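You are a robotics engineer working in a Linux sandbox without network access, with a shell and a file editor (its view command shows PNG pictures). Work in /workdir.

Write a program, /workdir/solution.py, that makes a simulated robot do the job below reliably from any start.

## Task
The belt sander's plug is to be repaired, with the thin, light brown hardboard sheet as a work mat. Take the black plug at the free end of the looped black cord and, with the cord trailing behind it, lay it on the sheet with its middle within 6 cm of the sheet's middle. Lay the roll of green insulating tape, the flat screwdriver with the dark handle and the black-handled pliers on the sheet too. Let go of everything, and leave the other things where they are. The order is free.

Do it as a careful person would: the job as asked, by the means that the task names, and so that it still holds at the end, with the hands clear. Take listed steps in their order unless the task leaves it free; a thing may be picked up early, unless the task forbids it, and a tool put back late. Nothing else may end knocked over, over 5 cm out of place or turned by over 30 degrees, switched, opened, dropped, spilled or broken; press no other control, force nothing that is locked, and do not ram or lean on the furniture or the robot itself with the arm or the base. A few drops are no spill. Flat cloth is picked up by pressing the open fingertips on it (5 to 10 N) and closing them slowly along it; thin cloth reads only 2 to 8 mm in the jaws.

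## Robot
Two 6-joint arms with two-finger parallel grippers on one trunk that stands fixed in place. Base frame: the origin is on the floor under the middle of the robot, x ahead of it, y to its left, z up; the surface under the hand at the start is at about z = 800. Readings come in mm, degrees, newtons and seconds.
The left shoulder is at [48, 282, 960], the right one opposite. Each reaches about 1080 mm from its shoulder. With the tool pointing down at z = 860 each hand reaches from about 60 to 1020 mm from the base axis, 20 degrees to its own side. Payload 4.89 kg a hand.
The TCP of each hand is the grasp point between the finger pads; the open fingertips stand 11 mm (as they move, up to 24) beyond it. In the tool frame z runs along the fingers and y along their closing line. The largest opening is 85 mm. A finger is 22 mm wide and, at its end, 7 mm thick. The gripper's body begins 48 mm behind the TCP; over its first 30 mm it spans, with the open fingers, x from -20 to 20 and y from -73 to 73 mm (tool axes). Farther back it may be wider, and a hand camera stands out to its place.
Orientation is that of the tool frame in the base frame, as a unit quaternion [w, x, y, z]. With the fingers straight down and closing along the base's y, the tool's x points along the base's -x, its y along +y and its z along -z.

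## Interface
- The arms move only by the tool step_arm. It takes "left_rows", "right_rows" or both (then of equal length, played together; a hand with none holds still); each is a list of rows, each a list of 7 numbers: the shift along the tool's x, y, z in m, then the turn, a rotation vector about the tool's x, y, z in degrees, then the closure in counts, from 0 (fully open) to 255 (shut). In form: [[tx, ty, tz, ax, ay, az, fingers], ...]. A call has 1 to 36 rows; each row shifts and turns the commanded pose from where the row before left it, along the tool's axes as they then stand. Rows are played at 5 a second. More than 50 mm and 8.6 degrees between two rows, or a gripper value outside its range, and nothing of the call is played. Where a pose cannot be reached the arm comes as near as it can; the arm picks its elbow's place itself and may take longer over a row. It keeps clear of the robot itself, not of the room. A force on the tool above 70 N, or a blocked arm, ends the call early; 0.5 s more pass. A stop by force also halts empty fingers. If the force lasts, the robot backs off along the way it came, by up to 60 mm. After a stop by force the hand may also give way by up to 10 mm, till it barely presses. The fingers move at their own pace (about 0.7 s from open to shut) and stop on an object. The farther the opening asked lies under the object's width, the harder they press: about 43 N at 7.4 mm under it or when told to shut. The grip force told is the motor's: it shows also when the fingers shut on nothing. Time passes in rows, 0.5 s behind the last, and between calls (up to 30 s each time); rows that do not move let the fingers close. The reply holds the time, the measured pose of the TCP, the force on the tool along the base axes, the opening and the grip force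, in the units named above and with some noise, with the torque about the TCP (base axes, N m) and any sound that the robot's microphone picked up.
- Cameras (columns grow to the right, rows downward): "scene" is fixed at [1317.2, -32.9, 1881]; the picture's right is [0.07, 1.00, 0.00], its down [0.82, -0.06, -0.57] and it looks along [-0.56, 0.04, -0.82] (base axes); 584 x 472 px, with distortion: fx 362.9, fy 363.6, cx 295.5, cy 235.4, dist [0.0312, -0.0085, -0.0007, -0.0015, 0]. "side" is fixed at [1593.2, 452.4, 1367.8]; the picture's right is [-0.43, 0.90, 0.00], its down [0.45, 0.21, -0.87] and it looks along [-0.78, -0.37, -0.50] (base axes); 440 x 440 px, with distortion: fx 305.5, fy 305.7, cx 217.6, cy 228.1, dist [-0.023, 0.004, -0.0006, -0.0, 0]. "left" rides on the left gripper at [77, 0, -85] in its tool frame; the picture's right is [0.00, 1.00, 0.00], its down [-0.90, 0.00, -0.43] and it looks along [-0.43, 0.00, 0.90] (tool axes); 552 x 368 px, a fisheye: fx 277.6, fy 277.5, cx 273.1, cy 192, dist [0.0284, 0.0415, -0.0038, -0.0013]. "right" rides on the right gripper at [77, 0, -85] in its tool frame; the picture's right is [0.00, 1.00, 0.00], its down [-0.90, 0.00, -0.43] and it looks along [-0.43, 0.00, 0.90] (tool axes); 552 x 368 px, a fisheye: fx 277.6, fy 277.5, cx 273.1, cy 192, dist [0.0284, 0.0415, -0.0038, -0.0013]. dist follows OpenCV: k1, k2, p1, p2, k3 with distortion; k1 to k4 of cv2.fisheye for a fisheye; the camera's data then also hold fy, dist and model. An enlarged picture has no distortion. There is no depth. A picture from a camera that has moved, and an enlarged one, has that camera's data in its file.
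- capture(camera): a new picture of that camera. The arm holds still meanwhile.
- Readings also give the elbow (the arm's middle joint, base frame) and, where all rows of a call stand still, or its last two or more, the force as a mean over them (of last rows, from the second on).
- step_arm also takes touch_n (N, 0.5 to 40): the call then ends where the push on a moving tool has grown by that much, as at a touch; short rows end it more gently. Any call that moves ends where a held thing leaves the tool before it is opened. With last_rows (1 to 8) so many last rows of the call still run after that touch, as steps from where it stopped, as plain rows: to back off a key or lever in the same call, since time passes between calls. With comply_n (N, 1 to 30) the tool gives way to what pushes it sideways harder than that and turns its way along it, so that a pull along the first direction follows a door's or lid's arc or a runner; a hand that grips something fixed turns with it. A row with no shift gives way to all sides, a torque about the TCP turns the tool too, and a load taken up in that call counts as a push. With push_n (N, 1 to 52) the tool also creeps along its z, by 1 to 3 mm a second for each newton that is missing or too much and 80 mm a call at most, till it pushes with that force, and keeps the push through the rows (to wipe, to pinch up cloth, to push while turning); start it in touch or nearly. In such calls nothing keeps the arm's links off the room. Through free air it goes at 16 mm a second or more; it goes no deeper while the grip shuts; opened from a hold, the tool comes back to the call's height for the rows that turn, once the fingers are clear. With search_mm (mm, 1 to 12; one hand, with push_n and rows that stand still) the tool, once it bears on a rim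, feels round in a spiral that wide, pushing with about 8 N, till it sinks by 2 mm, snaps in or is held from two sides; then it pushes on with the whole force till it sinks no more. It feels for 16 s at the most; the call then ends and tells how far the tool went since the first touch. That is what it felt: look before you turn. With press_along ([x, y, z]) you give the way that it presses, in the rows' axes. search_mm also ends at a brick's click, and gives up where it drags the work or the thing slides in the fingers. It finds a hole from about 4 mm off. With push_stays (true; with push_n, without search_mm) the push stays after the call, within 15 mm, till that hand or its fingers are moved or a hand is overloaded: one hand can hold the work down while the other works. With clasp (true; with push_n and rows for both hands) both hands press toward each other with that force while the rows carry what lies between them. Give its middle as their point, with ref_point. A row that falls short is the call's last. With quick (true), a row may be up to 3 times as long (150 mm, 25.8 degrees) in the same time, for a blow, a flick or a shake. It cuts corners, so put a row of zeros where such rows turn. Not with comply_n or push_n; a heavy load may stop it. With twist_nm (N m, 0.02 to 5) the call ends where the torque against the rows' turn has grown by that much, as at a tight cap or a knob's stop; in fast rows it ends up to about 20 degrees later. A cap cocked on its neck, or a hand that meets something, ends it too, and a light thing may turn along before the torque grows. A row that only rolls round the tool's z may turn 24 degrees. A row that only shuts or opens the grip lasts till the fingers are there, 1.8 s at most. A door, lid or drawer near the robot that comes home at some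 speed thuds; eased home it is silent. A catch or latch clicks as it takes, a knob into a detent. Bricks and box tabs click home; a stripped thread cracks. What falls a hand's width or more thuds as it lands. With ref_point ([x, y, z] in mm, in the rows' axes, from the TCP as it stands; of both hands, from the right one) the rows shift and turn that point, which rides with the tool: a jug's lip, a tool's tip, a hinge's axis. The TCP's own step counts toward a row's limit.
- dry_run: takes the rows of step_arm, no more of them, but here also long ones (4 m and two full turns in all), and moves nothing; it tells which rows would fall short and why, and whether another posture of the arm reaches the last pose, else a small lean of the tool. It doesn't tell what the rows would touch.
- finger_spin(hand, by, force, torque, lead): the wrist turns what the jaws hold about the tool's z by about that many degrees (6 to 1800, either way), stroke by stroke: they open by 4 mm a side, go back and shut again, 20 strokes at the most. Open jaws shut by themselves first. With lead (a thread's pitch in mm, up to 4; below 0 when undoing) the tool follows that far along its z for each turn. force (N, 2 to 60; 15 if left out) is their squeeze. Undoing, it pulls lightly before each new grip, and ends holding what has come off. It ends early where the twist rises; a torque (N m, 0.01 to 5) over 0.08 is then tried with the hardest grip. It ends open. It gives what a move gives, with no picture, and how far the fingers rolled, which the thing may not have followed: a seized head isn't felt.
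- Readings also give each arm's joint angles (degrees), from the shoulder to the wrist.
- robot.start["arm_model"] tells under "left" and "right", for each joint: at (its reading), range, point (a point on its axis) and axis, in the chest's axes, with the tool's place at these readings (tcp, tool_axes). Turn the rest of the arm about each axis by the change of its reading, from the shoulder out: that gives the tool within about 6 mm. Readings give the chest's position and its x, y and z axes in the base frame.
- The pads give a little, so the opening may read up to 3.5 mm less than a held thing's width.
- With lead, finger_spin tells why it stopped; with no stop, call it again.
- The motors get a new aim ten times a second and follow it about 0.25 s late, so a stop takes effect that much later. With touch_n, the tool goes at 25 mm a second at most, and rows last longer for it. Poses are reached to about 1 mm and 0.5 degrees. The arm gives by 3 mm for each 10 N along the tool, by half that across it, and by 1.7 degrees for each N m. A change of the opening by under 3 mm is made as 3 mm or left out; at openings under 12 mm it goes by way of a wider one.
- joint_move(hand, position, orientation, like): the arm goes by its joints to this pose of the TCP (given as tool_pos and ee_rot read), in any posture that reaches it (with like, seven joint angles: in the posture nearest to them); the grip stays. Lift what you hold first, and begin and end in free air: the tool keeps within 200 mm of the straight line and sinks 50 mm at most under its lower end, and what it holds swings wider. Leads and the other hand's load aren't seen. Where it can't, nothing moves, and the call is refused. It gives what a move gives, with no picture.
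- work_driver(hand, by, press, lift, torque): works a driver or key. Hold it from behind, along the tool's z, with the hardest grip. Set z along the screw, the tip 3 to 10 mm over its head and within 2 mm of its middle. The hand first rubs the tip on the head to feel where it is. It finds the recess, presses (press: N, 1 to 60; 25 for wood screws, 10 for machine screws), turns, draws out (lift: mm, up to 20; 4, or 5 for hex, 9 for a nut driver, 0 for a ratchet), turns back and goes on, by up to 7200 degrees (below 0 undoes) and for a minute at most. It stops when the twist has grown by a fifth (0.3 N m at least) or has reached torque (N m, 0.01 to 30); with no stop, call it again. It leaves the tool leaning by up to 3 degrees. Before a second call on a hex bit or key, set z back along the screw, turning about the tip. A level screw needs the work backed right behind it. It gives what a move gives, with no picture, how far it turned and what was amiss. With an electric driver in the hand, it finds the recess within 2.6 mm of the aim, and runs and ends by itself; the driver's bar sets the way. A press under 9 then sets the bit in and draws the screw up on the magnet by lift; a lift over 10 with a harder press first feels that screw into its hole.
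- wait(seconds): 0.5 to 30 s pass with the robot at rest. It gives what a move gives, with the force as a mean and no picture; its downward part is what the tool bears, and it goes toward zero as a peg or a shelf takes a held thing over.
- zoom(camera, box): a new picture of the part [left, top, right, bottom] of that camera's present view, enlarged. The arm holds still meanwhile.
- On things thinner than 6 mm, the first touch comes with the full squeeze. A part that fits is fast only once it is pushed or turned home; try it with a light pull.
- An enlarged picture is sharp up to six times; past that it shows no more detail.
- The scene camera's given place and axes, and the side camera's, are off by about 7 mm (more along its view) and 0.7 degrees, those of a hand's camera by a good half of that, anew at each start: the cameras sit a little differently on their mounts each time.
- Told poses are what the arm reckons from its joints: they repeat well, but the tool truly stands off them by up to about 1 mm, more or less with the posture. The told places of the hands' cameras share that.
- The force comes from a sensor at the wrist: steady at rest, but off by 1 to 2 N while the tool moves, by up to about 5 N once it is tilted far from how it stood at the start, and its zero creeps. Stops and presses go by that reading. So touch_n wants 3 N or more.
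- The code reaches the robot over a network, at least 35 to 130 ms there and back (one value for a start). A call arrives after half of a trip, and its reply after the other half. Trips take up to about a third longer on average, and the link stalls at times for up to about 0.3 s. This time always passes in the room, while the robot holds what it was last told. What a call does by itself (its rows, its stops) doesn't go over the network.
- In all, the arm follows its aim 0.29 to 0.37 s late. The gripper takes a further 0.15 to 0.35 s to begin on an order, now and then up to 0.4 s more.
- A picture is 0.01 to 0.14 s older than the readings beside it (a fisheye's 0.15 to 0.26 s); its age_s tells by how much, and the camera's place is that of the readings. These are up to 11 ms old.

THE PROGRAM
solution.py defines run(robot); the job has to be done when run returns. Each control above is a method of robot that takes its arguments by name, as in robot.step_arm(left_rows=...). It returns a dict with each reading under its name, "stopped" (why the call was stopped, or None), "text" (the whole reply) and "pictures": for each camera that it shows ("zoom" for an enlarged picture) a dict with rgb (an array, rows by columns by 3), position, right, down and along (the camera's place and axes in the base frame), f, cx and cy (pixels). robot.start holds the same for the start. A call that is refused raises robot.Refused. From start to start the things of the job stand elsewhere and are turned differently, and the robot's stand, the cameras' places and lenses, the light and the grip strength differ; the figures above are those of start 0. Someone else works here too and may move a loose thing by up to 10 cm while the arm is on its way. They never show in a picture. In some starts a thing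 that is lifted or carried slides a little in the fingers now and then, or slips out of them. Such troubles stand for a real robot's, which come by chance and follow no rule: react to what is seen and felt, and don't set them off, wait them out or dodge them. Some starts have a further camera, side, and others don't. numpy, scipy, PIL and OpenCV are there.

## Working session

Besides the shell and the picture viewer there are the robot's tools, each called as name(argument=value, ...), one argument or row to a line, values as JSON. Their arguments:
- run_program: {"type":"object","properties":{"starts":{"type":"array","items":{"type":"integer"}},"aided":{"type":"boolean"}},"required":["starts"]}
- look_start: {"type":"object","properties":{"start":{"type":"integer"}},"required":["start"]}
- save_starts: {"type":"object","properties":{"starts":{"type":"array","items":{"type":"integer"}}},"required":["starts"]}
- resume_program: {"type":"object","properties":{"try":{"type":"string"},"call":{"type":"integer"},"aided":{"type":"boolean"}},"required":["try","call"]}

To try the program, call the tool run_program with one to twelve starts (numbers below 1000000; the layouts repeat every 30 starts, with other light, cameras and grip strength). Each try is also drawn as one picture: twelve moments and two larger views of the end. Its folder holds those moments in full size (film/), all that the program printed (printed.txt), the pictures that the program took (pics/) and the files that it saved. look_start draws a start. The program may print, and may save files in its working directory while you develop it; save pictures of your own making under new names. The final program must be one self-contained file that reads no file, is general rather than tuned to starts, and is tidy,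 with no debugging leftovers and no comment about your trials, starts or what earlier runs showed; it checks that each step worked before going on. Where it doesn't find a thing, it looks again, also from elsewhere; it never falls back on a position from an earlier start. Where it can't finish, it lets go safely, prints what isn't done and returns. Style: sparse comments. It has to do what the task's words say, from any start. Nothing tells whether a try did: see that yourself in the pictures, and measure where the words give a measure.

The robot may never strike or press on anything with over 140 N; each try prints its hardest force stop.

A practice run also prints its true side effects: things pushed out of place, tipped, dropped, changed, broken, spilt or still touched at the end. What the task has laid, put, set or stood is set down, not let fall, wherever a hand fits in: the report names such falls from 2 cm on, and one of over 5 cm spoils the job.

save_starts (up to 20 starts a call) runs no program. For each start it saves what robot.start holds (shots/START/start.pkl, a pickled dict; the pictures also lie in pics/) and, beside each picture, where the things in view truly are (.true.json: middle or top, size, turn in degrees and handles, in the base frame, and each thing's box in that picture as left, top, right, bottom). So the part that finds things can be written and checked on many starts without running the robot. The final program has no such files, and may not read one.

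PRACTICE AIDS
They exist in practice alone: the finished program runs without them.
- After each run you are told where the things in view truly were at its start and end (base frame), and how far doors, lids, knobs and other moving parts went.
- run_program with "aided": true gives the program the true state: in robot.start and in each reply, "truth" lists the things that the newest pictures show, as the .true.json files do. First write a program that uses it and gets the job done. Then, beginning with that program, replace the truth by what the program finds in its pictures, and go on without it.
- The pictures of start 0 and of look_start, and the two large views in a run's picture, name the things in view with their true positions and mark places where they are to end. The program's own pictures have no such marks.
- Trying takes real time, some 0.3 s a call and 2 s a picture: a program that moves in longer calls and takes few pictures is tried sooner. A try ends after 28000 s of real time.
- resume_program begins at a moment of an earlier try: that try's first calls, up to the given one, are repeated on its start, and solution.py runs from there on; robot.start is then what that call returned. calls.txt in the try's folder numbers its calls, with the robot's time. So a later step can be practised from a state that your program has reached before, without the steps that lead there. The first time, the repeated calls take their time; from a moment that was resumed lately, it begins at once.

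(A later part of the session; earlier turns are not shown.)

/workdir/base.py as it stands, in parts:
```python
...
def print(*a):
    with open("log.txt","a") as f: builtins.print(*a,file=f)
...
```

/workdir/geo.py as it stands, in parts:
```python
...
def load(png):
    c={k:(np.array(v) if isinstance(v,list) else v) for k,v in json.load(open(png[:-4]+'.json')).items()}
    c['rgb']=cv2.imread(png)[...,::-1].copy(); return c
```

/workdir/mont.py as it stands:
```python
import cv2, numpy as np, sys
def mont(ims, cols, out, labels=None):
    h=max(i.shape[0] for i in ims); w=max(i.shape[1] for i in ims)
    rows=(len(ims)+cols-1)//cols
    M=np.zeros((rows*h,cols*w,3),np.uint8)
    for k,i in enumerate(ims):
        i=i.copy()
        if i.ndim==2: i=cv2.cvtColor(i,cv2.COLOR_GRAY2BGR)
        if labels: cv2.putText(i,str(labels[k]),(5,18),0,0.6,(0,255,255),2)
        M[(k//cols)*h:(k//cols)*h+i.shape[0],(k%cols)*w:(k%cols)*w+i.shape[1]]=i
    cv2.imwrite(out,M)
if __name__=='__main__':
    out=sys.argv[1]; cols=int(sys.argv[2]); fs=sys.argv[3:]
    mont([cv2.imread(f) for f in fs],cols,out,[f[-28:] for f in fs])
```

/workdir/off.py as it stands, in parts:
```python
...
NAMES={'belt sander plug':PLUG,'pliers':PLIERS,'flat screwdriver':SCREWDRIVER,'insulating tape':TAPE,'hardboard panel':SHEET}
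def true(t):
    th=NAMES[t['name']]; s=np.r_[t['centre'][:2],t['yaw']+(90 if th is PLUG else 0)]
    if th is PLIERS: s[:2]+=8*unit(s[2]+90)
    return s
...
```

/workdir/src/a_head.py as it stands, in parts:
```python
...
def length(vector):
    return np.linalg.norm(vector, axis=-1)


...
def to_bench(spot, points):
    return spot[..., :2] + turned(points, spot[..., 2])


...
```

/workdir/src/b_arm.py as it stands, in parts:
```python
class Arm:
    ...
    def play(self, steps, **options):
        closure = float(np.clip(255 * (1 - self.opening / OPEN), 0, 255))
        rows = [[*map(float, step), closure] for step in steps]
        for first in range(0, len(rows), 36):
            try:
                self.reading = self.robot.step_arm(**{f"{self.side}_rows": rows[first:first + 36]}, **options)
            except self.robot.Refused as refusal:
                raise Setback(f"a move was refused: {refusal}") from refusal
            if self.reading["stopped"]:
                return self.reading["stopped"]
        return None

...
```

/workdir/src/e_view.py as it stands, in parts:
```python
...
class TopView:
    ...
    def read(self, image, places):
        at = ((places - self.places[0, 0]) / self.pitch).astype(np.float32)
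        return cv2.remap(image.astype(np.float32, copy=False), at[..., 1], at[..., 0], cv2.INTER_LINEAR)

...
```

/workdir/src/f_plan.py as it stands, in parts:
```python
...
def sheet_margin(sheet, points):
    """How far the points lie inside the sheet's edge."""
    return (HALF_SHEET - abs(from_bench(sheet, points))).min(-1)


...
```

run_program(
  starts=[20,21,22,23,24,25,26,27,28,29],
)

```text
start 20: the program ran to its end; ended at 228 s after 95 calls; force stops 0; side effects: none; picture: runs/017_start20/film.png
truly, at the start (base frame, mm): belt sander plug middle [957.0, -407.0, 812.0], turned -18.0 degrees; hardboard panel middle [879.0, 38.0, 802.0], turned -95.0 degrees; insulating tape middle [593.0, 310.0, 809.0], turned -125.0 degrees; flat screwdriver middle [413.0, 276.0, 813.0], turned 129.0 degrees; pliers middle [866.0, 400.0, 808.0], turned 52.0 degrees; knotty offcut middle [360.0, -450.0, 806.0], turned 90.0 degrees; brad nailer middle [636.0, -771.0, 826.0], turned 0.0 degrees; nailer trigger middle [623.0, -737.0, 829.0], slid to -0.0 (shut 0.0, open 7.0); plain offcut middle [360.0, -800.0, 807.0], turned 90.0 degrees; marker cap middle [741.0, -558.0, 809.0], turned -103.0 degrees; short mitred rail middle [634.0, 569.0, 819.0], turned -172.0 degrees
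truly, at the end (base frame, mm): belt sander plug middle [877.0, 41.0, 816.0], turned -23.0 degrees; hardboard panel middle [879.0, 38.0, 802.0], turned -95.0 degrees; insulating tape middle [908.0, -96.0, 813.0], turned -125.0 degrees; flat screwdriver middle [967.0, 56.0, 817.0], turned -80.0 degrees; pliers middle [853.0, 156.0, 812.0], turned 37.0 degrees; knotty offcut middle [360.0, -450.0, 806.0], turned 90.0 degrees; short mitred rail middle [634.0, 569.0, 819.0], turned -172.0 degrees; claw hammer middle [326.0, 663.0, 813.0], turned 90.0 degrees; short mitred rail middle [630.0, 573.0, 806.0], turned -172.0 degrees; plain offcut middle [360.0, -800.0, 807.0], turned 90.0 degrees; brad nailer middle [636.0, -771.0, 826.0], turned 0.0 degrees; nailer trigger middle [623.0, -737.0, 829.0], slid to -0.0 (shut 0.0, open 7.0)
truly, parts that move: nailer trigger slides from 0 (shut) to 7 (open) mm: -0 at the start, -0 to -0 on the way, -0 at the end; safety tip slides from 0 (shut) to 5 (open) mm: -0 at the start, -0 to -0 on the way, -0 at the end; front paper clamp turns from 0 (shut) to 70 (open) degrees: -0 at the start, -0 to -0 on the way, -0 at the end; sheet sander switch slides from 0 (shut) to 10 (open) mm: 0 at the start, 0 to 0 on the way, 0 at the end; rear paper clamp turns from 0 (shut) to 70 (open) degrees: -0 at the start, -0 to -0 on the way, -0 at the end
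Everything lies on the sheet.

start 21: the program ran to its end; ended at 230 s after 104 calls; force stops 0; side effects: none; picture: runs/017_start21/film.png
truly, at the start (base frame, mm): belt sander plug middle [907.0, -357.0, 812.0], turned -18.0 degrees; hardboard panel middle [800.0, 36.0, 802.0], turned -2.0 degrees; insulating tape middle [606.0, 441.0, 809.0], turned -31.0 degrees; flat screwdriver middle [317.0, 429.0, 813.0], turned 110.0 degrees; pliers middle [970.0, 554.0, 808.0], turned -167.0 degrees; short mitred rail middle [584.0, 619.0, 819.0], turned -172.0 degrees; short mitred rail middle [580.0, 623.0, 806.0], turned -172.0 degrees; pencil middle [761.0, 591.0, 804.0], turned 103.0 degrees
truly, at the end (base frame, mm): belt sander plug middle [802.0, 36.0, 816.0], turned -22.0 degrees; hardboard panel middle [800.0, 36.0, 802.0], turned -2.0 degrees; insulating tape middle [668.0, 125.0, 813.0], turned -33.0 degrees; flat screwdriver middle [697.0, 20.0, 817.0], turned 50.0 degrees; pliers middle [894.0, 134.0, 812.0], turned 163.0 degrees; knotty offcut middle [310.0, -400.0, 806.0], turned 90.0 degrees; short mitred rail middle [584.0, 619.0, 819.0], turned -172.0 degrees; brad nailer middle [586.0, -721.0, 826.0], turned 0.0 degrees; short mitred rail middle [580.0, 623.0, 806.0], turned -172.0 degrees; nailer trigger middle [573.0, -687.0, 829.0], slid to -0.0 (shut 0.0, open 7.0); plain offcut middle [310.0, -750.0, 807.0], turned 90.0 degrees; marker cap middle [691.0, -508.0, 809.0], turned -4.0 degrees; claw hammer middle [276.0, 713.0, 813.0], turned 90.0 degrees; marker pen middle [700.0, -575.0, 808.0], turned -4.0 degrees; safety tip middle [710.0, -632.0, 823.0], slid to -0.0 (shut 0.0, open 5.0); nailer magazine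 middle [663.0, -734.0, 827.0], slid to 0.0 (shut 0.0, open 140.0)
truly, parts that move: safety tip slides from 0 (shut) to 5 (open) mm: -0 at the start, -0 to -0 on the way, -0 at the end; nailer magazine slides from 0 (shut) to 140 (open) mm: 0 at the start, 0 to 0 on the way, 0 at the end; nailer trigger slides from 0 (shut) to 7 (open) mm: -0 at the start, -0 to -0 on the way, -0 at the end; sheet sander switch slides from 0 (shut) to 10 (open) mm: 0 at the start, 0 to 0 on the way, 0 at the end; front paper clamp turns from 0 (shut) to 70 (open) degrees: -0 at the start, -0 to -0 on the way, -0 at the end; rear paper clamp turns from 0 (shut) to 70 (open) degrees: -0 at the start, -0 to -0 on the way, -0 at the end
Setback with the tape: the fingers did not close on the tape.
Everything lies on the sheet.

start 22: the program ran to its end; ended at 221 s after 95 calls; force stops 0; side effects: none; picture: runs/017_start22/film.png
truly, at the start (base frame, mm): belt sander plug middle [907.0, -407.0, 812.0], turned -18.0 degrees; hardboard panel middle [644.0, 12.0, 802.0], turned -88.0 degrees; insulating tape middle [767.0, 360.0, 809.0], turned -85.0 degrees; flat screwdriver middle [304.0, 17.0, 813.0], turned 53.0 degrees; pliers middle [979.0, 423.0, 808.0], turned 144.0 degrees; short mitred rail middle [584.0, 569.0, 819.0], turned -172.0 degrees; short mitred rail middle [580.0, 573.0, 806.0], turned -172.0 degrees; pencil middle [761.0, 541.0, 804.0], turned 103.0 degrees; front paper clamp middle [669.0, 710.0, 819.0], turned to -0.0 degrees (shut 0.0, open 70.0); sheet sander switch middle [719.0, 813.0, 969.0], slid to 0.0 (shut 0.0, open 10.0); sheet sander middle [725.0, 820.0, 883.0], turned -128.0 degrees
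truly, at the end (base frame, mm): belt sander plug middle [641.0, 13.0, 816.0], turned -14.0 degrees; hardboard panel middle [644.0, 12.0, 802.0], turned -88.0 degrees; insulating tape middle [553.0, 85.0, 813.0], turned -84.0 degrees; flat screwdriver middle [702.0, -78.0, 817.0], turned 55.0 degrees; pliers middle [674.0, 153.0, 812.0], turned 158.0 degrees; knotty offcut middle [310.0, -450.0, 806.0], turned 90.0 degrees; short mitred rail middle [584.0, 569.0, 819.0], turned -172.0 degrees; short mitred rail middle [580.0, 573.0, 806.0], turned -172.0 degrees; brad nailer middle [586.0, -771.0, 826.0], turned 0.0 degrees; nailer trigger middle [573.0, -737.0, 829.0], slid to -0.0 (shut 0.0, open 7.0); claw hammer middle [276.0, 663.0, 813.0], turned 90.0 degrees; plain offcut middle [310.0, -800.0, 807.0], turned 90.0 degrees; marker cap middle [691.0, -558.0, 809.0], turned -4.0 degrees; marker pen middle [700.0, -625.0, 808.0], turned -5.0 degrees; front paper clamp middle [669.0, 710.0, 819.0], turned to -0.0 degrees (shut 0.0, open 70.0); safety tip middle [710.0, -682.0, 823.0], slid to -0.0 (shut 0.0, open 5.0)
truly, parts that move: front paper clamp turns from 0 (shut) to 70 (open) degrees: -0 at the start, -0 to -0 on the way, -0 at the end; sheet sander switch slides from 0 (shut) to 10 (open) mm: 0 at the start, 0 to 0 on the way, 0 at the end; nailer trigger slides from 0 (shut) to 7 (open) mm: -0 at the start, -0 to -0 on the way, -0 at the end; safety tip slides from 0 (shut) to 5 (open) mm: -0 at the start, -0 to -0 on the way, -0 at the end
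Everything lies on the sheet.

start 23: the program ran to its end; ended at 222 s after 95 calls; force stops 0; side effects: none; picture: runs/017_start23/film.png
truly, at the start (base frame, mm): belt sander plug middle [907.0, -357.0, 812.0], turned -18.0 degrees; hardboard panel middle [875.0, 157.0, 802.0], turned 170.0 degrees; insulating tape middle [543.0, 430.0, 809.0], turned -90.0 degrees; flat screwdriver middle [404.0, 33.0, 813.0], turned -9.0 degrees; pliers middle [965.0, 621.0, 808.0], turned 68.0 degrees; pencil middle [761.0, 591.0, 804.0], turned 103.0 degrees; short mitred rail middle [584.0, 619.0, 819.0], turned -172.0 degrees; short mitred rail middle [580.0, 623.0, 806.0], turned -172.0 degrees
truly, at the end (base frame, mm): belt sander plug middle [877.0, 155.0, 816.0], turned -27.0 degrees; hardboard panel middle [875.0, 157.0, 802.0], turned 170.0 degrees; insulating tape middle [960.0, 231.0, 813.0], turned -90.0 degrees; flat screwdriver middle [975.0, 114.0, 817.0], turned 36.0 degrees; pliers middle [758.0, 211.0, 812.0], turned 72.0 degrees; knotty offcut middle [310.0, -400.0, 806.0], turned 90.0 degrees; short mitred rail middle [584.0, 619.0, 819.0], turned -172.0 degrees; brad nailer middle [586.0, -721.0, 826.0], turned 0.0 degrees; short mitred rail middle [580.0, 623.0, 806.0], turned -172.0 degrees; nailer trigger middle [573.0, -687.0, 829.0], slid to -0.0 (shut 0.0, open 7.0); plain offcut middle [310.0, -750.0, 807.0], turned 90.0 degrees; marker cap middle [692.0, -508.0, 809.0], turned -1.0 degrees; claw hammer middle [276.0, 713.0, 813.0], turned 90.0 degrees; marker pen middle [700.0, -575.0, 808.0], turned -1.0 degrees; safety tip middle [710.0, -632.0, 823.0], slid to -0.0 (shut 0.0, open 5.0); nailer magazine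 middle [663.0, -734.0, 827.0], slid to 0.0 (shut 0.0, open 140.0)
truly, parts that move: nailer trigger slides from 0 (shut) to 7 (open) mm: -0 at the start, -0 to -0 on the way, -0 at the end; safety tip slides from 0 (shut) to 5 (open) mm: -0 at the start, -0 to -0 on the way, -0 at the end; nailer magazine slides from 0 (shut) to 140 (open) mm: 0 at the start, 0 to 0 on the way, 0 at the end; sheet sander switch slides from 0 (shut) to 10 (open) mm: 0 at the start, 0 to 0 on the way, 0 at the end; front paper clamp turns from 0 (shut) to 70 (open) degrees: -0 at the start, -0 to -0 on the way, -0 at the end; rear paper clamp turns from 0 (shut) to 70 (open) degrees: -0 at the start, -0 to -0 on the way, -0 at the end
Everything lies on the sheet.

start 24: the program ran to its end; ended at 218 s after 96 calls; force stops 0; side effects: none; picture: runs/017_start24/film.png
truly, at the start (base frame, mm): belt sander plug middle [443.0, 457.0, 812.0], turned 162.0 degrees; hardboard panel middle [576.0, 1.0, 802.0], turned -85.0 degrees; insulating tape middle [789.0, -378.0, 809.0], turned -172.0 degrees; flat screwdriver middle [933.0, 72.0, 813.0], turned 153.0 degrees; pliers middle [569.0, -331.0, 808.0], turned -60.0 degrees; pencil middle [589.0, -491.0, 804.0], turned -77.0 degrees; short mitred rail middle [766.0, -519.0, 819.0], turned 8.0 degrees; belt sander cord middle [560.0, 531.0, 808.0]; short mitred rail middle [770.0, -523.0, 806.0], turned 8.0 degrees
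truly, at the end (base frame, mm): belt sander plug middle [575.0, -4.0, 816.0], turned 156.0 degrees; hardboard panel middle [576.0, 1.0, 802.0], turned -85.0 degrees; insulating tape middle [663.0, -107.0, 813.0], turned -171.0 degrees; flat screwdriver middle [529.0, 85.0, 817.0], turned -131.0 degrees; pliers middle [541.0, -146.0, 812.0], turned -29.0 degrees; black dust bag middle [375.0, 639.0, 819.0]; pencil middle [589.0, -491.0, 804.0], turned -77.0 degrees; sheet sander switch middle [631.0, -763.0, 969.0], slid to 0.0 (shut 0.0, open 10.0); belt sander cord middle [622.0, 413.0, 811.0]; marker cap middle [658.0, 608.0, 809.0], turned 179.0 degrees; sheet sander middle [625.0, -770.0, 883.0], turned 52.0 degrees; marker pen middle [650.0, 675.0, 808.0], turned 179.0 degrees; front paper clamp middle [681.0, -660.0, 819.0], turned to -0.0 degrees (shut 0.0, open 70.0); safety tip middle [640.0, 732.0, 823.0], slid to -0.0 (shut 0.0, open 5.0); rear paper clamp middle [569.0, -803.0, 819.0], turned to -0.0 degrees (shut 0.0, open 70.0)
truly, parts that move: sheet sander switch slides from 0 (shut) to 10 (open) mm: 0 at the start, 0 to 0 on the way, 0 at the end; front paper clamp turns from 0 (shut) to 70 (open) degrees: -0 at the start, -0 to -0 on the way, -0 at the end; rear paper clamp turns from 0 (shut) to 70 (open) degrees: -0 at the start, -0 to -0 on the way, -0 at the end; safety tip slides from 0 (shut) to 5 (open) mm: -0 at the start, -0 to -0 on the way, -0 at the end
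Everything lies on the sheet.

start 25: the program ran to its end; ended at 293 s after 136 calls; force stops 0; side effects: none; picture: runs/017_start25/film.png
truly, at the start (base frame, mm): belt sander plug middle [907.0, -407.0, 812.0], turned -18.0 degrees; hardboard panel middle [883.0, 194.0, 802.0], turned -100.0 degrees; insulating tape middle [600.0, 418.0, 809.0], turned -144.0 degrees; flat screwdriver middle [490.0, 326.0, 813.0], turned 79.0 degrees; pliers middle [970.0, 604.0, 808.0], turned 143.0 degrees; short mitred rail middle [584.0, 569.0, 819.0], turned -172.0 degrees; short mitred rail middle [580.0, 573.0, 806.0], turned -172.0 degrees; pencil middle [761.0, 541.0, 804.0], turned 103.0 degrees
truly, at the end (base frame, mm): belt sander plug middle [883.0, 173.0, 816.0], turned -27.0 degrees; hardboard panel middle [883.0, 194.0, 802.0], turned -101.0 degrees; insulating tape middle [806.0, 285.0, 813.0], turned -138.0 degrees; flat screwdriver middle [924.0, 101.0, 817.0], turned 50.0 degrees; pliers middle [917.0, 335.0, 812.0], turned 142.0 degrees; knotty offcut middle [310.0, -450.0, 806.0], turned 90.0 degrees; short mitred rail middle [584.0, 569.0, 819.0], turned -172.0 degrees; short mitred rail middle [580.0, 573.0, 806.0], turned -172.0 degrees; brad nailer middle [586.0, -771.0, 826.0], turned 0.0 degrees; claw hammer middle [276.0, 663.0, 813.0], turned 90.0 degrees; nailer trigger middle [573.0, -737.0, 829.0], slid to -0.0 (shut 0.0, open 7.0); plain offcut middle [310.0, -800.0, 807.0], turned 90.0 degrees; marker cap middle [692.0, -558.0, 809.0], turned 3.0 degrees; front paper clamp middle [669.0, 710.0, 819.0], turned to -0.0 degrees (shut 0.0, open 70.0); marker pen middle [700.0, -625.0, 808.0], turned 3.0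 degrees; safety tip middle [710.0, -682.0, 823.0], slid to -0.0 (shut 0.0, open 5.0)
truly, parts that move: nailer trigger slides from 0 (shut) to 7 (open) mm: -0 at the start, -0 to -0 on the way, -0 at the end; safety tip slides from 0 (shut) to 5 (open) mm: -0 at the start, -0 to -0 on the way, -0 at the end; front paper clamp turns from 0 (shut) to 70 (open) degrees: -0 at the start, -0 to -0 on the way, -0 at the end; nailer magazine slides from 0 (shut) to 140 (open) mm: 0 at the start, 0 to 0 on the way, 0 at the end; rear paper clamp turns from 0 (shut) to 70 (open) degrees: -0 at the start, -0 to -0 on the way, -0 at the end; sheet sander switch slides from 0 (shut) to 10 (open) mm: 0 at the start, 0 to 0 on the way, 0 at the end
Setback with the screwdriver: the left hand did not arrive: stopped in row 6 (left hand): the held thing left the tool; the commanded pose is now the measured one.
Everything lies on the sheet.

start 26: the program ran to its end; ended at 215 s after 96 calls; force stops 0; side effects: none; picture: runs/017_start26/film.png
truly, at the start (base frame, mm): belt sander plug middle [907.0, -357.0, 812.0], turned -18.0 degrees; hardboard panel middle [691.0, 121.0, 802.0], turned -68.0 degrees; insulating tape middle [737.0, 483.0, 809.0], turned 18.0 degrees; flat screwdriver middle [327.0, -216.0, 813.0], turned -141.0 degrees; pliers middle [1002.0, 401.0, 808.0], turned 118.0 degrees; brad nailer middle [586.0, -721.0, 826.0], turned 0.0 degrees; nailer trigger middle [573.0, -687.0, 829.0], slid to -0.0 (shut 0.0, open 7.0); knotty offcut middle [310.0, -400.0, 806.0], turned 90.0 degrees; plain offcut middle [310.0, -750.0, 807.0], turned 90.0 degrees; nailer magazine middle [663.0, -734.0, 827.0], slid to 0.0 (shut 0.0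, open 140.0); marker cap middle [691.0, -508.0, 809.0], turned -103.0 degrees; marker pen middle [699.0, -575.0, 808.0], turned -102.0 degrees; safety tip middle [710.0, -632.0, 823.0], slid to -0.0 (shut 0.0, open 5.0); coupler sleeve middle [540.0, -848.0, 821.0], slid to -0.0 (shut 0.0, open 5.0); air hose coupler middle [540.0, -868.0, 820.0], turned 0.0 degrees
truly, at the end (base frame, mm): belt sander plug middle [689.0, 126.0, 816.0], turned -25.0 degrees; hardboard panel middle [691.0, 121.0, 802.0], turned -68.0 degrees; insulating tape middle [722.0, 284.0, 813.0], turned 17.0 degrees; flat screwdriver middle [602.0, 167.0, 817.0], turned -96.0 degrees; pliers middle [804.0, 120.0, 812.0], turned 103.0 degrees; knotty offcut middle [310.0, -400.0, 806.0], turned 90.0 degrees; short mitred rail middle [584.0, 619.0, 819.0], turned -172.0 degrees; brad nailer middle [586.0, -721.0, 826.0], turned 0.0 degrees; short mitred rail middle [580.0, 623.0, 806.0], turned -172.0 degrees; nailer trigger middle [573.0, -687.0, 829.0], slid to -0.0 (shut 0.0, open 7.0); plain offcut middle [310.0, -750.0, 807.0], turned 90.0 degrees; marker cap middle [692.0, -508.0, 809.0], turned -2.0 degrees; claw hammer middle [276.0, 713.0, 813.0], turned 90.0 degrees; marker pen middle [700.0, -575.0, 808.0], turned -3.0 degrees; safety tip middle [710.0, -632.0, 823.0], slid to -0.0 (shut 0.0, open 5.0); nailer magazine middle [663.0, -734.0, 827.0], slid to 0.0 (shut 0.0, open 140.0)
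truly, parts that move: nailer trigger slides from 0 (shut) to 7 (open) mm: -0 at the start, -0 to -0 on the way, -0 at the end; nailer magazine slides from 0 (shut) to 140 (open) mm: 0 at the start, 0 to 0 on the way, 0 at the end; safety tip slides from 0 (shut) to 5 (open) mm: -0 at the start, -0 to -0 on the way, -0 at the end; coupler sleeve slides from 0 (shut) to 5 (open) mm: -0 at the start, -0 to -0 on the way, -0 at the end; front paper clamp turns from 0 (shut) to 70 (open) degrees: -0 at the start, -0 to -0 on the way, -0 at the end; sheet sander switch slides from 0 (shut) to 10 (open) mm: 0 at the start, 0 to 0 on the way, 0 at the end
Everything lies on the sheet.

start 27: the program ran to its end; ended at 214 s after 96 calls; force stops 0; side effects: none; picture: runs/017_start27/film.png
truly, at the start (base frame, mm): belt sander plug middle [907.0, -457.0, 812.0], turned -18.0 degrees; hardboard panel middle [770.0, 68.0, 802.0], turned 6.0 degrees; insulating tape middle [719.0, 351.0, 809.0], turned 177.0 degrees; flat screwdriver middle [354.0, -133.0, 813.0], turned -14.0 degrees; pliers middle [984.0, 421.0, 808.0], turned -79.0 degrees; short mitred rail middle [584.0, 519.0, 819.0], turned -172.0 degrees; short mitred rail middle [580.0, 523.0, 806.0], turned -172.0 degrees
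truly, at the end (base frame, mm): belt sander plug middle [770.0, 70.0, 816.0], turned -18.0 degrees; hardboard panel middle [770.0, 68.0, 802.0], turned 6.0 degrees; insulating tape middle [680.0, 143.0, 813.0], turned 177.0 degrees; flat screwdriver middle [605.0, 69.0, 817.0], turned 105.0 degrees; pliers middle [913.0, 110.0, 812.0], turned -78.0 degrees; knotty offcut middle [310.0, -500.0, 806.0], turned 90.0 degrees; short mitred rail middle [584.0, 519.0, 819.0], turned -172.0 degrees; short mitred rail middle [580.0, 523.0, 806.0], turned -172.0 degrees; claw hammer middle [276.0, 613.0, 813.0], turned 90.0 degrees; front paper clamp middle [669.0, 660.0, 819.0], turned to -0.0 degrees (shut 0.0, open 70.0); brad nailer middle [586.0, -821.0, 826.0], turned 0.0 degrees; nailer trigger middle [573.0, -787.0, 829.0], slid to -0.0 (shut 0.0, open 7.0); marker cap middle [692.0, -608.0, 809.0], turned -1.0 degrees; plain offcut middle [310.0, -850.0, 807.0], turned 90.0 degrees; sheet sander middle [725.0, 770.0, 883.0], turned -128.0 degrees; marker pen middle [700.0, -675.0, 808.0], turned -2.0 degrees
truly, parts that move: nailer trigger slides from 0 (shut) to 7 (open) mm: -0 at the start, -0 to -0 on the way, -0 at the end; front paper clamp turns from 0 (shut) to 70 (open) degrees: -0 at the start, -0 to -0 on the way, -0 at the end; safety tip slides from 0 (shut) to 5 (open) mm: -0 at the start, -0 to -0 on the way, -0 at the end; rear paper clamp turns from 0 (shut) to 70 (open) degrees: -0 at the start, -0 to -0 on the way, -0 at the end
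Everything lies on the sheet.

start 28: the program ran to its end; ended at 223 s after 96 calls; force stops 0; side effects: none; picture: runs/017_start28/film.png
truly, at the start (base frame, mm): belt sander plug middle [957.0, -457.0, 812.0], turned -18.0 degrees; hardboard panel middle [859.0, -5.0, 802.0], turned -100.0 degrees; insulating tape middle [631.0, 395.0, 809.0], turned 79.0 degrees; flat screwdriver middle [560.0, 31.0, 813.0], turned 133.0 degrees; pliers middle [931.0, 366.0, 808.0], turned -143.0 degrees; short mitred rail middle [634.0, 519.0, 819.0], turned -172.0 degrees; short mitred rail middle [630.0, 523.0, 806.0], turned -172.0 degrees; pencil middle [811.0, 491.0, 804.0], turned 103.0 degrees
truly, at the end (base frame, mm): belt sander plug middle [857.0, -4.0, 816.0], turned -22.0 degrees; hardboard panel middle [859.0, -5.0, 802.0], turned -100.0 degrees; insulating tape middle [750.0, -36.0, 813.0], turned 64.0 degrees; flat screwdriver middle [916.0, -65.0, 817.0], turned 73.0 degrees; pliers middle [806.0, 105.0, 812.0], turned -142.0 degrees; knotty offcut middle [360.0, -500.0, 806.0], turned 90.0 degrees; claw hammer middle [326.0, 613.0, 813.0], turned 90.0 degrees; short mitred rail middle [634.0, 519.0, 819.0], turned -172.0 degrees; short mitred rail middle [630.0, 523.0, 806.0], turned -172.0 degrees; plain offcut middle [360.0, -850.0, 807.0], turned 90.0 degrees; brad nailer middle [636.0, -821.0, 826.0], turned 0.0 degrees; nailer trigger middle [623.0, -787.0, 829.0], slid to -0.0 (shut 0.0, open 7.0); front paper clamp middle [719.0, 660.0, 819.0], turned to -0.0 degrees (shut 0.0, open 70.0)
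truly, parts that move: front paper clamp turns from 0 (shut) to 70 (open) degrees: -0 at the start, -0 to -0 on the way, -0 at the end; safety tip slides from 0 (shut) to 5 (open) mm: -0 at the start, -0 to -0 on the way, -0 at the end; sheet sander switch slides from 0 (shut) to 10 (open) mm: 0 at the start, 0 to 0 on the way, 0 at the end; nailer trigger slides from 0 (shut) to 7 (open) mm: -0 at the start, -0 to -0 on the way, -0 at the end
Everything lies on the sheet.

start 29: the program ran to its end; ended at 219 s after 96 calls; force stops 0; side effects: none; picture: runs/017_start29/film.png
truly, at the start (base frame, mm): belt sander plug middle [907.0, -457.0, 812.0], turned -18.0 degrees; hardboard panel middle [683.0, -4.0, 802.0], turned 175.0 degrees; insulating tape middle [724.0, 374.0, 809.0], turned 59.0 degrees; flat screwdriver middle [305.0, -91.0, 813.0], turned -11.0 degrees; pliers middle [940.0, 506.0, 808.0], turned 61.0 degrees; short mitred rail middle [584.0, 519.0, 819.0], turned -172.0 degrees; short mitred rail middle [580.0, 523.0, 806.0], turned -172.0 degrees; pencil middle [761.0, 491.0, 804.0], turned 103.0 degrees; sheet sander switch middle [719.0, 763.0, 969.0], slid to 0.0 (shut 0.0, open 10.0); front paper clamp middle [669.0, 660.0, 819.0], turned to -0.0 degrees (shut 0.0, open 70.0)
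truly, at the end (base frame, mm): belt sander plug middle [685.0, -4.0, 816.0], turned -19.0 degrees; hardboard panel middle [683.0, -4.0, 802.0], turned 175.0 degrees; insulating tape middle [609.0, 87.0, 813.0], turned 58.0 degrees; flat screwdriver middle [517.0, -5.0, 817.0], turned 94.0 degrees; pliers middle [826.0, 24.0, 812.0], turned 60.0 degrees; knotty offcut middle [310.0, -500.0, 806.0], turned 90.0 degrees; short mitred rail middle [584.0, 519.0, 819.0], turned -172.0 degrees; short mitred rail middle [580.0, 523.0, 806.0], turned -172.0 degrees; claw hammer middle [276.0, 613.0, 813.0], turned 90.0 degrees; front paper clamp middle [669.0, 660.0, 819.0], turned to -0.0 degrees (shut 0.0, open 70.0); brad nailer middle [586.0, -821.0, 826.0], turned 0.0 degrees; nailer trigger middle [573.0, -787.0, 829.0], slid to -0.0 (shut 0.0, open 7.0); sheet sander switch middle [719.0, 763.0, 969.0], slid to 0.0 (shut 0.0, open 10.0); marker cap middle [692.0, -608.0, 809.0], turned -1.0 degrees; plain offcut middle [310.0, -850.0, 807.0], turned 90.0 degrees; belt sander cord middle [725.0, -435.0, 811.0]
truly, parts that move: sheet sander switch slides from 0 (shut) to 10 (open) mm: 0 at the start, 0 to 0 on the way, 0 at the end; front paper clamp turns from 0 (shut) to 70 (open) degrees: -0 at the start, -0 to -0 on the way, -0 at the end; safety tip slides from 0 (shut) to 5 (open) mm: -0 at the start, -0 to -0 on the way, -0 at the end; rear paper clamp turns from 0 (shut) to 70 (open) degrees: -0 at the start, -0 to -0 on the way, -0 at the end; nailer trigger slides from 0 (shut) to 7 (open) mm: -0 at the start, -0 to -0 on the way, -0 at the end
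Everything lies on the sheet.
```

```bash
cd /workdir && cat > t.py <<'E'
exec(open('off.py').read())
E={20:[(877,41),(879,38,-95),(908,-96,0),(967,56,-80),(853,156,37)],21:[(802,36),(800,36,-2),(668,125,0),(697,20,50),(894,134,163)],22:[(641,13),(644,12,-88),(553,85,0),(702,-78,55),(674,153,158)],23:[(877,155),(875,157,170),(960,231,0),(975,114,36),(758,211,72)],24:[(575,-4),(576,1,-85),(663,-107,0),(529,85,-131),(541,-146,-29)],25:[(883,173),(883,194,-101),(806,285,0),(924,101,50),(917,335,142)],26:[(689,126),(691,121,-68),(722,284,0),(602,167,-96),(804,120,103)],27:[(770,70),(770,68,6),(680,143,0),(605,69,105),(913,110,-78)],28:[(857,-4),(859,-5,-100),(750,-36,0),(916,-65,73),(806,105,-142)],29:[(685,-4),(683,-4,175),(609,87,0),(517,-5,94),(826,24,60)]}
for k,(p,s,*tl) in E.items():
    s=np.array(s,float); print(k,'plug %.0f'%length(p-s[:2]),[int(sheet_margin(s,to_bench(true(dict(name=n,centre=t,yaw=t[2])).astype(float) if n!='pliers' else true(dict(name=n,centre=np.array(t,float),yaw=t[2])),NAMES[n].outline)).min()) for n,t in zip(('insulating tape','flat screwdriver','pliers'),tl)])
print(cv2.imread('runs/017_start24/film.png').shape, cv2.imread(sorted(glob.glob('runs/017_start24/film/*'))[-1]).shape)
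E
python3 t.py; sed -n '20,136p' runs/017_start25/calls.txt | cut -c1-60 | awk '{printf "%s | ", $0}' | sed 's/step_arm/S/g; s/  */ /g' | cut -c1-3500
```

```text
20 plug 4 [58, 41, 37]
21 plug 2 [45, 41, 36]
22 plug 3 [41, 34, 40]
23 plug 3 [41, 37, 41]
24 plug 5 [51, 41, 30]
25 plug 21 [35, 35, 37]
26 plug 5 [38, 41, 37]
27 plug 2 [45, 34, 39]
28 plug 2 [26, 60, 33]
29 plug 2 [45, 33, 37]
(1000, 1280, 3) (400, 640, 3)
20 35.8 s zoom | 21 35.8 s zoom | 22 35.9 s zoom | 23 35.9 s zoom | 24 69.4 s S | 25 69.5 s capture | 26 74.0 s S | 27 74.1 s capture | 28 76.0 s S | 29 78.7 s S | 30 80.4 s S | 31 88.2 s S | 32 96.2 s S | 33 97.7 s S | 34 99.6 s S | 35 101.8 s S | 36 103.2 s S | 37 105.1 s S | 38 107.6 s S | 39 112.5 s S | 40 112.5 s zoom | 41 113.0 s zoom | 42 117.5 s S | 43 117.6 s capture | 44 121.3 s S | 45 121.4 s capture | 46 123.4 s S | 47 125.9 s S | 48 127.5 s S | 49 130.0 s S | 50 132.1 s S | 51 134.1 s S | 52 135.5 s S | 53 137.4 s S | 54 139.9 s S | 55 143.6 s S | 56 143.6 s zoom | 57 144.1 s zoom | 58 148.7 s S | 59 148.7 s capture | 60 152.5 s S | 61 152.6 s capture | 62 154.6 s S | 63 157.1 s S | 64 158.8 s S | 65 161.2 s S | 66 163.3 s S | 67 165.3 s S | 68 166.8 s S | 69 168.7 s S | 70 171.2 s S | 71 174.9 s S | 72 174.9 s zoom | 73 175.3 s zoom | 74 179.6 s S | 75 179.6 s capture | 76 183.5 s S | 77 183.6 s capture | 78 185.7 s S | 79 188.2 s S | 80 190.2 s S | 81 194.7 s S | 82 196.6 s S | 83 198.6 s S | 84 200.1 s S | 85 202.0 s S | 86 204.4 s S | 87 208.1 s S | 88 208.2 s zoom | 89 208.6 s zoom | 90 209.3 s zoom | 91 212.4 s S | 92 212.4 s capture | 93 214.9 s S | 94 215.0 s capture | 95 216.3 s S | 96 219.0 s S | 97 221.3 s S | 98 224.8 s S | 99 226.7 s S | 100 228.4 s S | 101 229.9 s S | 102 231.8 s S | 103 234.3 s S | 104 237.6 s S | 105 237.6 s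 zoom | 106 238.0 s zoom | 107 238.2 s zoom | 108 238.9 s zoom | 109 241.8 s S | 110 241.9 s capture | 111 246.6 s S | 112 246.6 s capture | 113 248.4 s S | 114 251.1 s S | 115 252.8 s S | 116 254.5 s S | 117 257.1 s S | 118 260.2 s S | 119 260.3 s capture | 120 265.1 s S | 121 265.1 s capture | 122 267.0 s S | 123 269.7 s S | 124 271.3 s S | 125 276.8 s S | 126 278.9 s S | 127 281.1 s S | 128 282.8 s S | 129 284.6 s S | 130 287.1 s S | 131 291.2 s S | 132 291.2 s zoom | 133 291.6 s zoom | 134 291.8 s zoom | 135 292.5 s zoom | 136 293.3 s zoom | 
```

View /workdir/runs/017_start24/film.png

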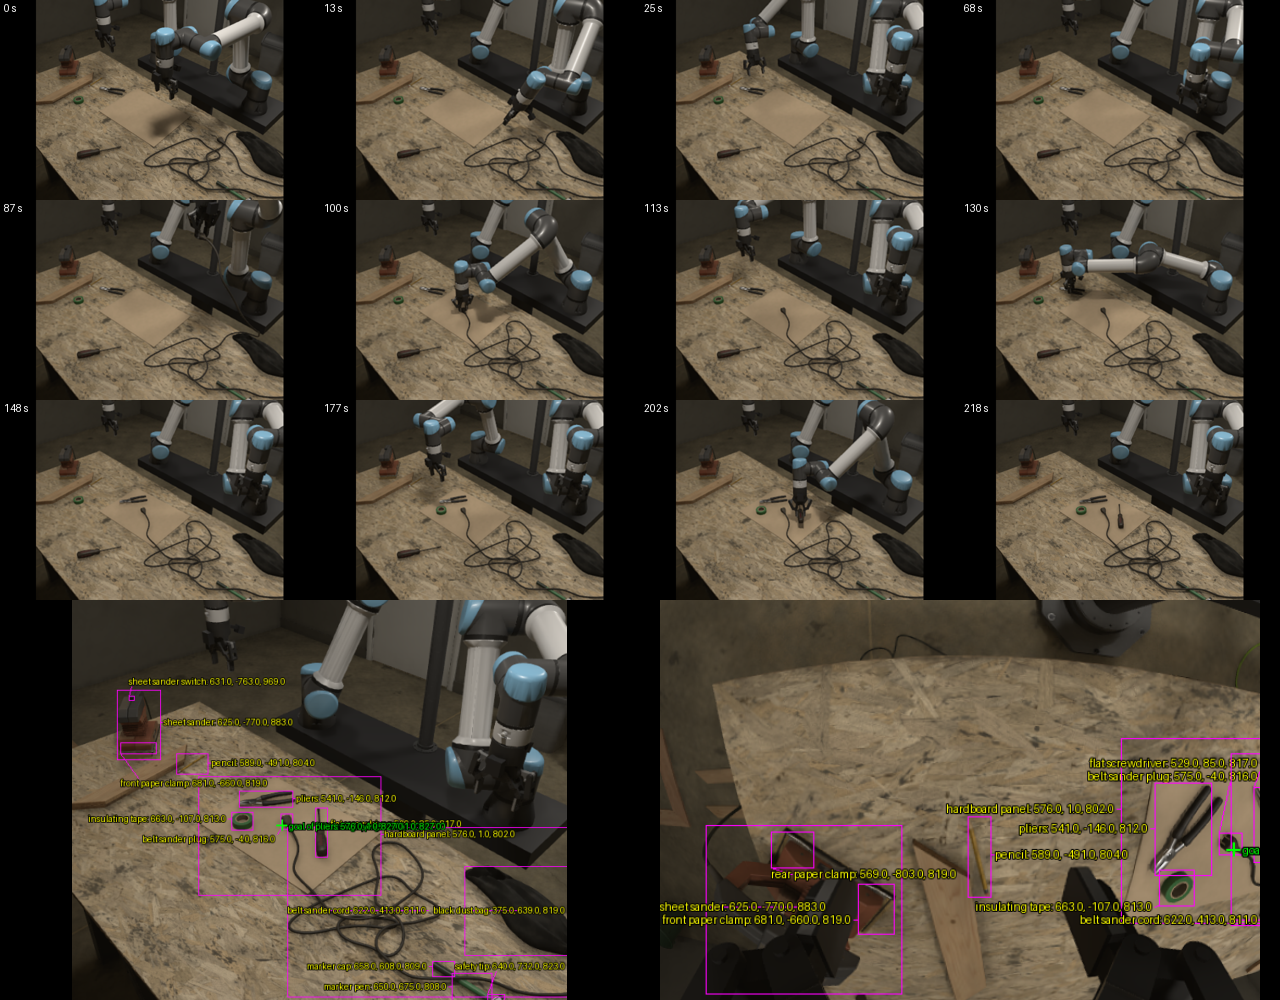

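```bash
cd /workdir && ls runs/017_start25/pics | grep png | tr '\n' ' '; echo; ls runs/017_start21/pics | grep png | tail -24| tr '\n' ' '; grep -h -A8 '"black dust bag"' shots/*/pics/*.true.json 2>/dev/null | head -0; python3 - <<'E'
import json,glob
for f in glob.glob('/workdir/shots/*/pics/*.true.json'):
    T=json.load(open(f)); T=T if isinstance(T,list) else T.get('things',T)
    d={t['name']:t for t in T}
    if 'black dust bag' in d and 'belt sander plug' in d: print(d['black dust bag']['centre'],d['belt sander plug']['centre']); break
E
```

```text
000_left.png 000_right.png 000_scene.png 000_side.png 003_left.png 006_left.png 009_left.png 014_right.png 017_right.png 020_right.png 024_zoom.png 025_zoom.png 026_zoom.png 027_zoom.png 028_zoom.png 029_zoom.png 032_right.png 034_right.png 052_zoom.png 053_zoom.png 056_left.png 058_left.png 072_zoom.png 073_zoom.png 075_left.png 078_left.png 091_zoom.png 092_zoom.png 094_left.png 097_left.png 110_zoom.png 111_zoom.png 112_zoom.png 114_left.png 116_left.png 129_zoom.png 130_zoom.png 131_zoom.png 132_zoom.png 134_left.png 136_left.png 144_left.png 147_left.png 159_zoom.png 160_zoom.png 161_zoom.png 162_zoom.png 163_zoom.png 
032_right.png 034_right.png 051_zoom.png 052_zoom.png 054_left.png 057_left.png 071_zoom.png 072_zoom.png 073_zoom.png 076_left.png 078_left.png 087_left.png 090_left.png 103_zoom.png 104_zoom.png 105_zoom.png 106_zoom.png 108_left.png 111_left.png 124_zoom.png 125_zoom.png 126_zoom.png 127_zoom.png 128_zoom.png 
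```

```bash
cd /workdir && python3 - <<'E'
import cv2
from mont import mont
F=[('25',n) for n in ('052_zoom','072_zoom','091_zoom','058_left')]+[('21',n) for n in('076_left','078_left','087_left','090_left')]
ims=[]
for s,n in F:
    im=cv2.imread(f'runs/017_start{s}/pics/{n}.png'); k=min(380/im.shape[1],270/im.shape[0]); im=cv2.resize(im,None,fx=k,fy=k,interpolation=cv2.INTER_AREA); ims.append(cv2.copyMakeBorder(im,0,271-im.shape[0],0,381-im.shape[1],0))
mont(ims,4,'my/a.png',[' '.join(f) for f in F])
E
```

```text
(no output)
```

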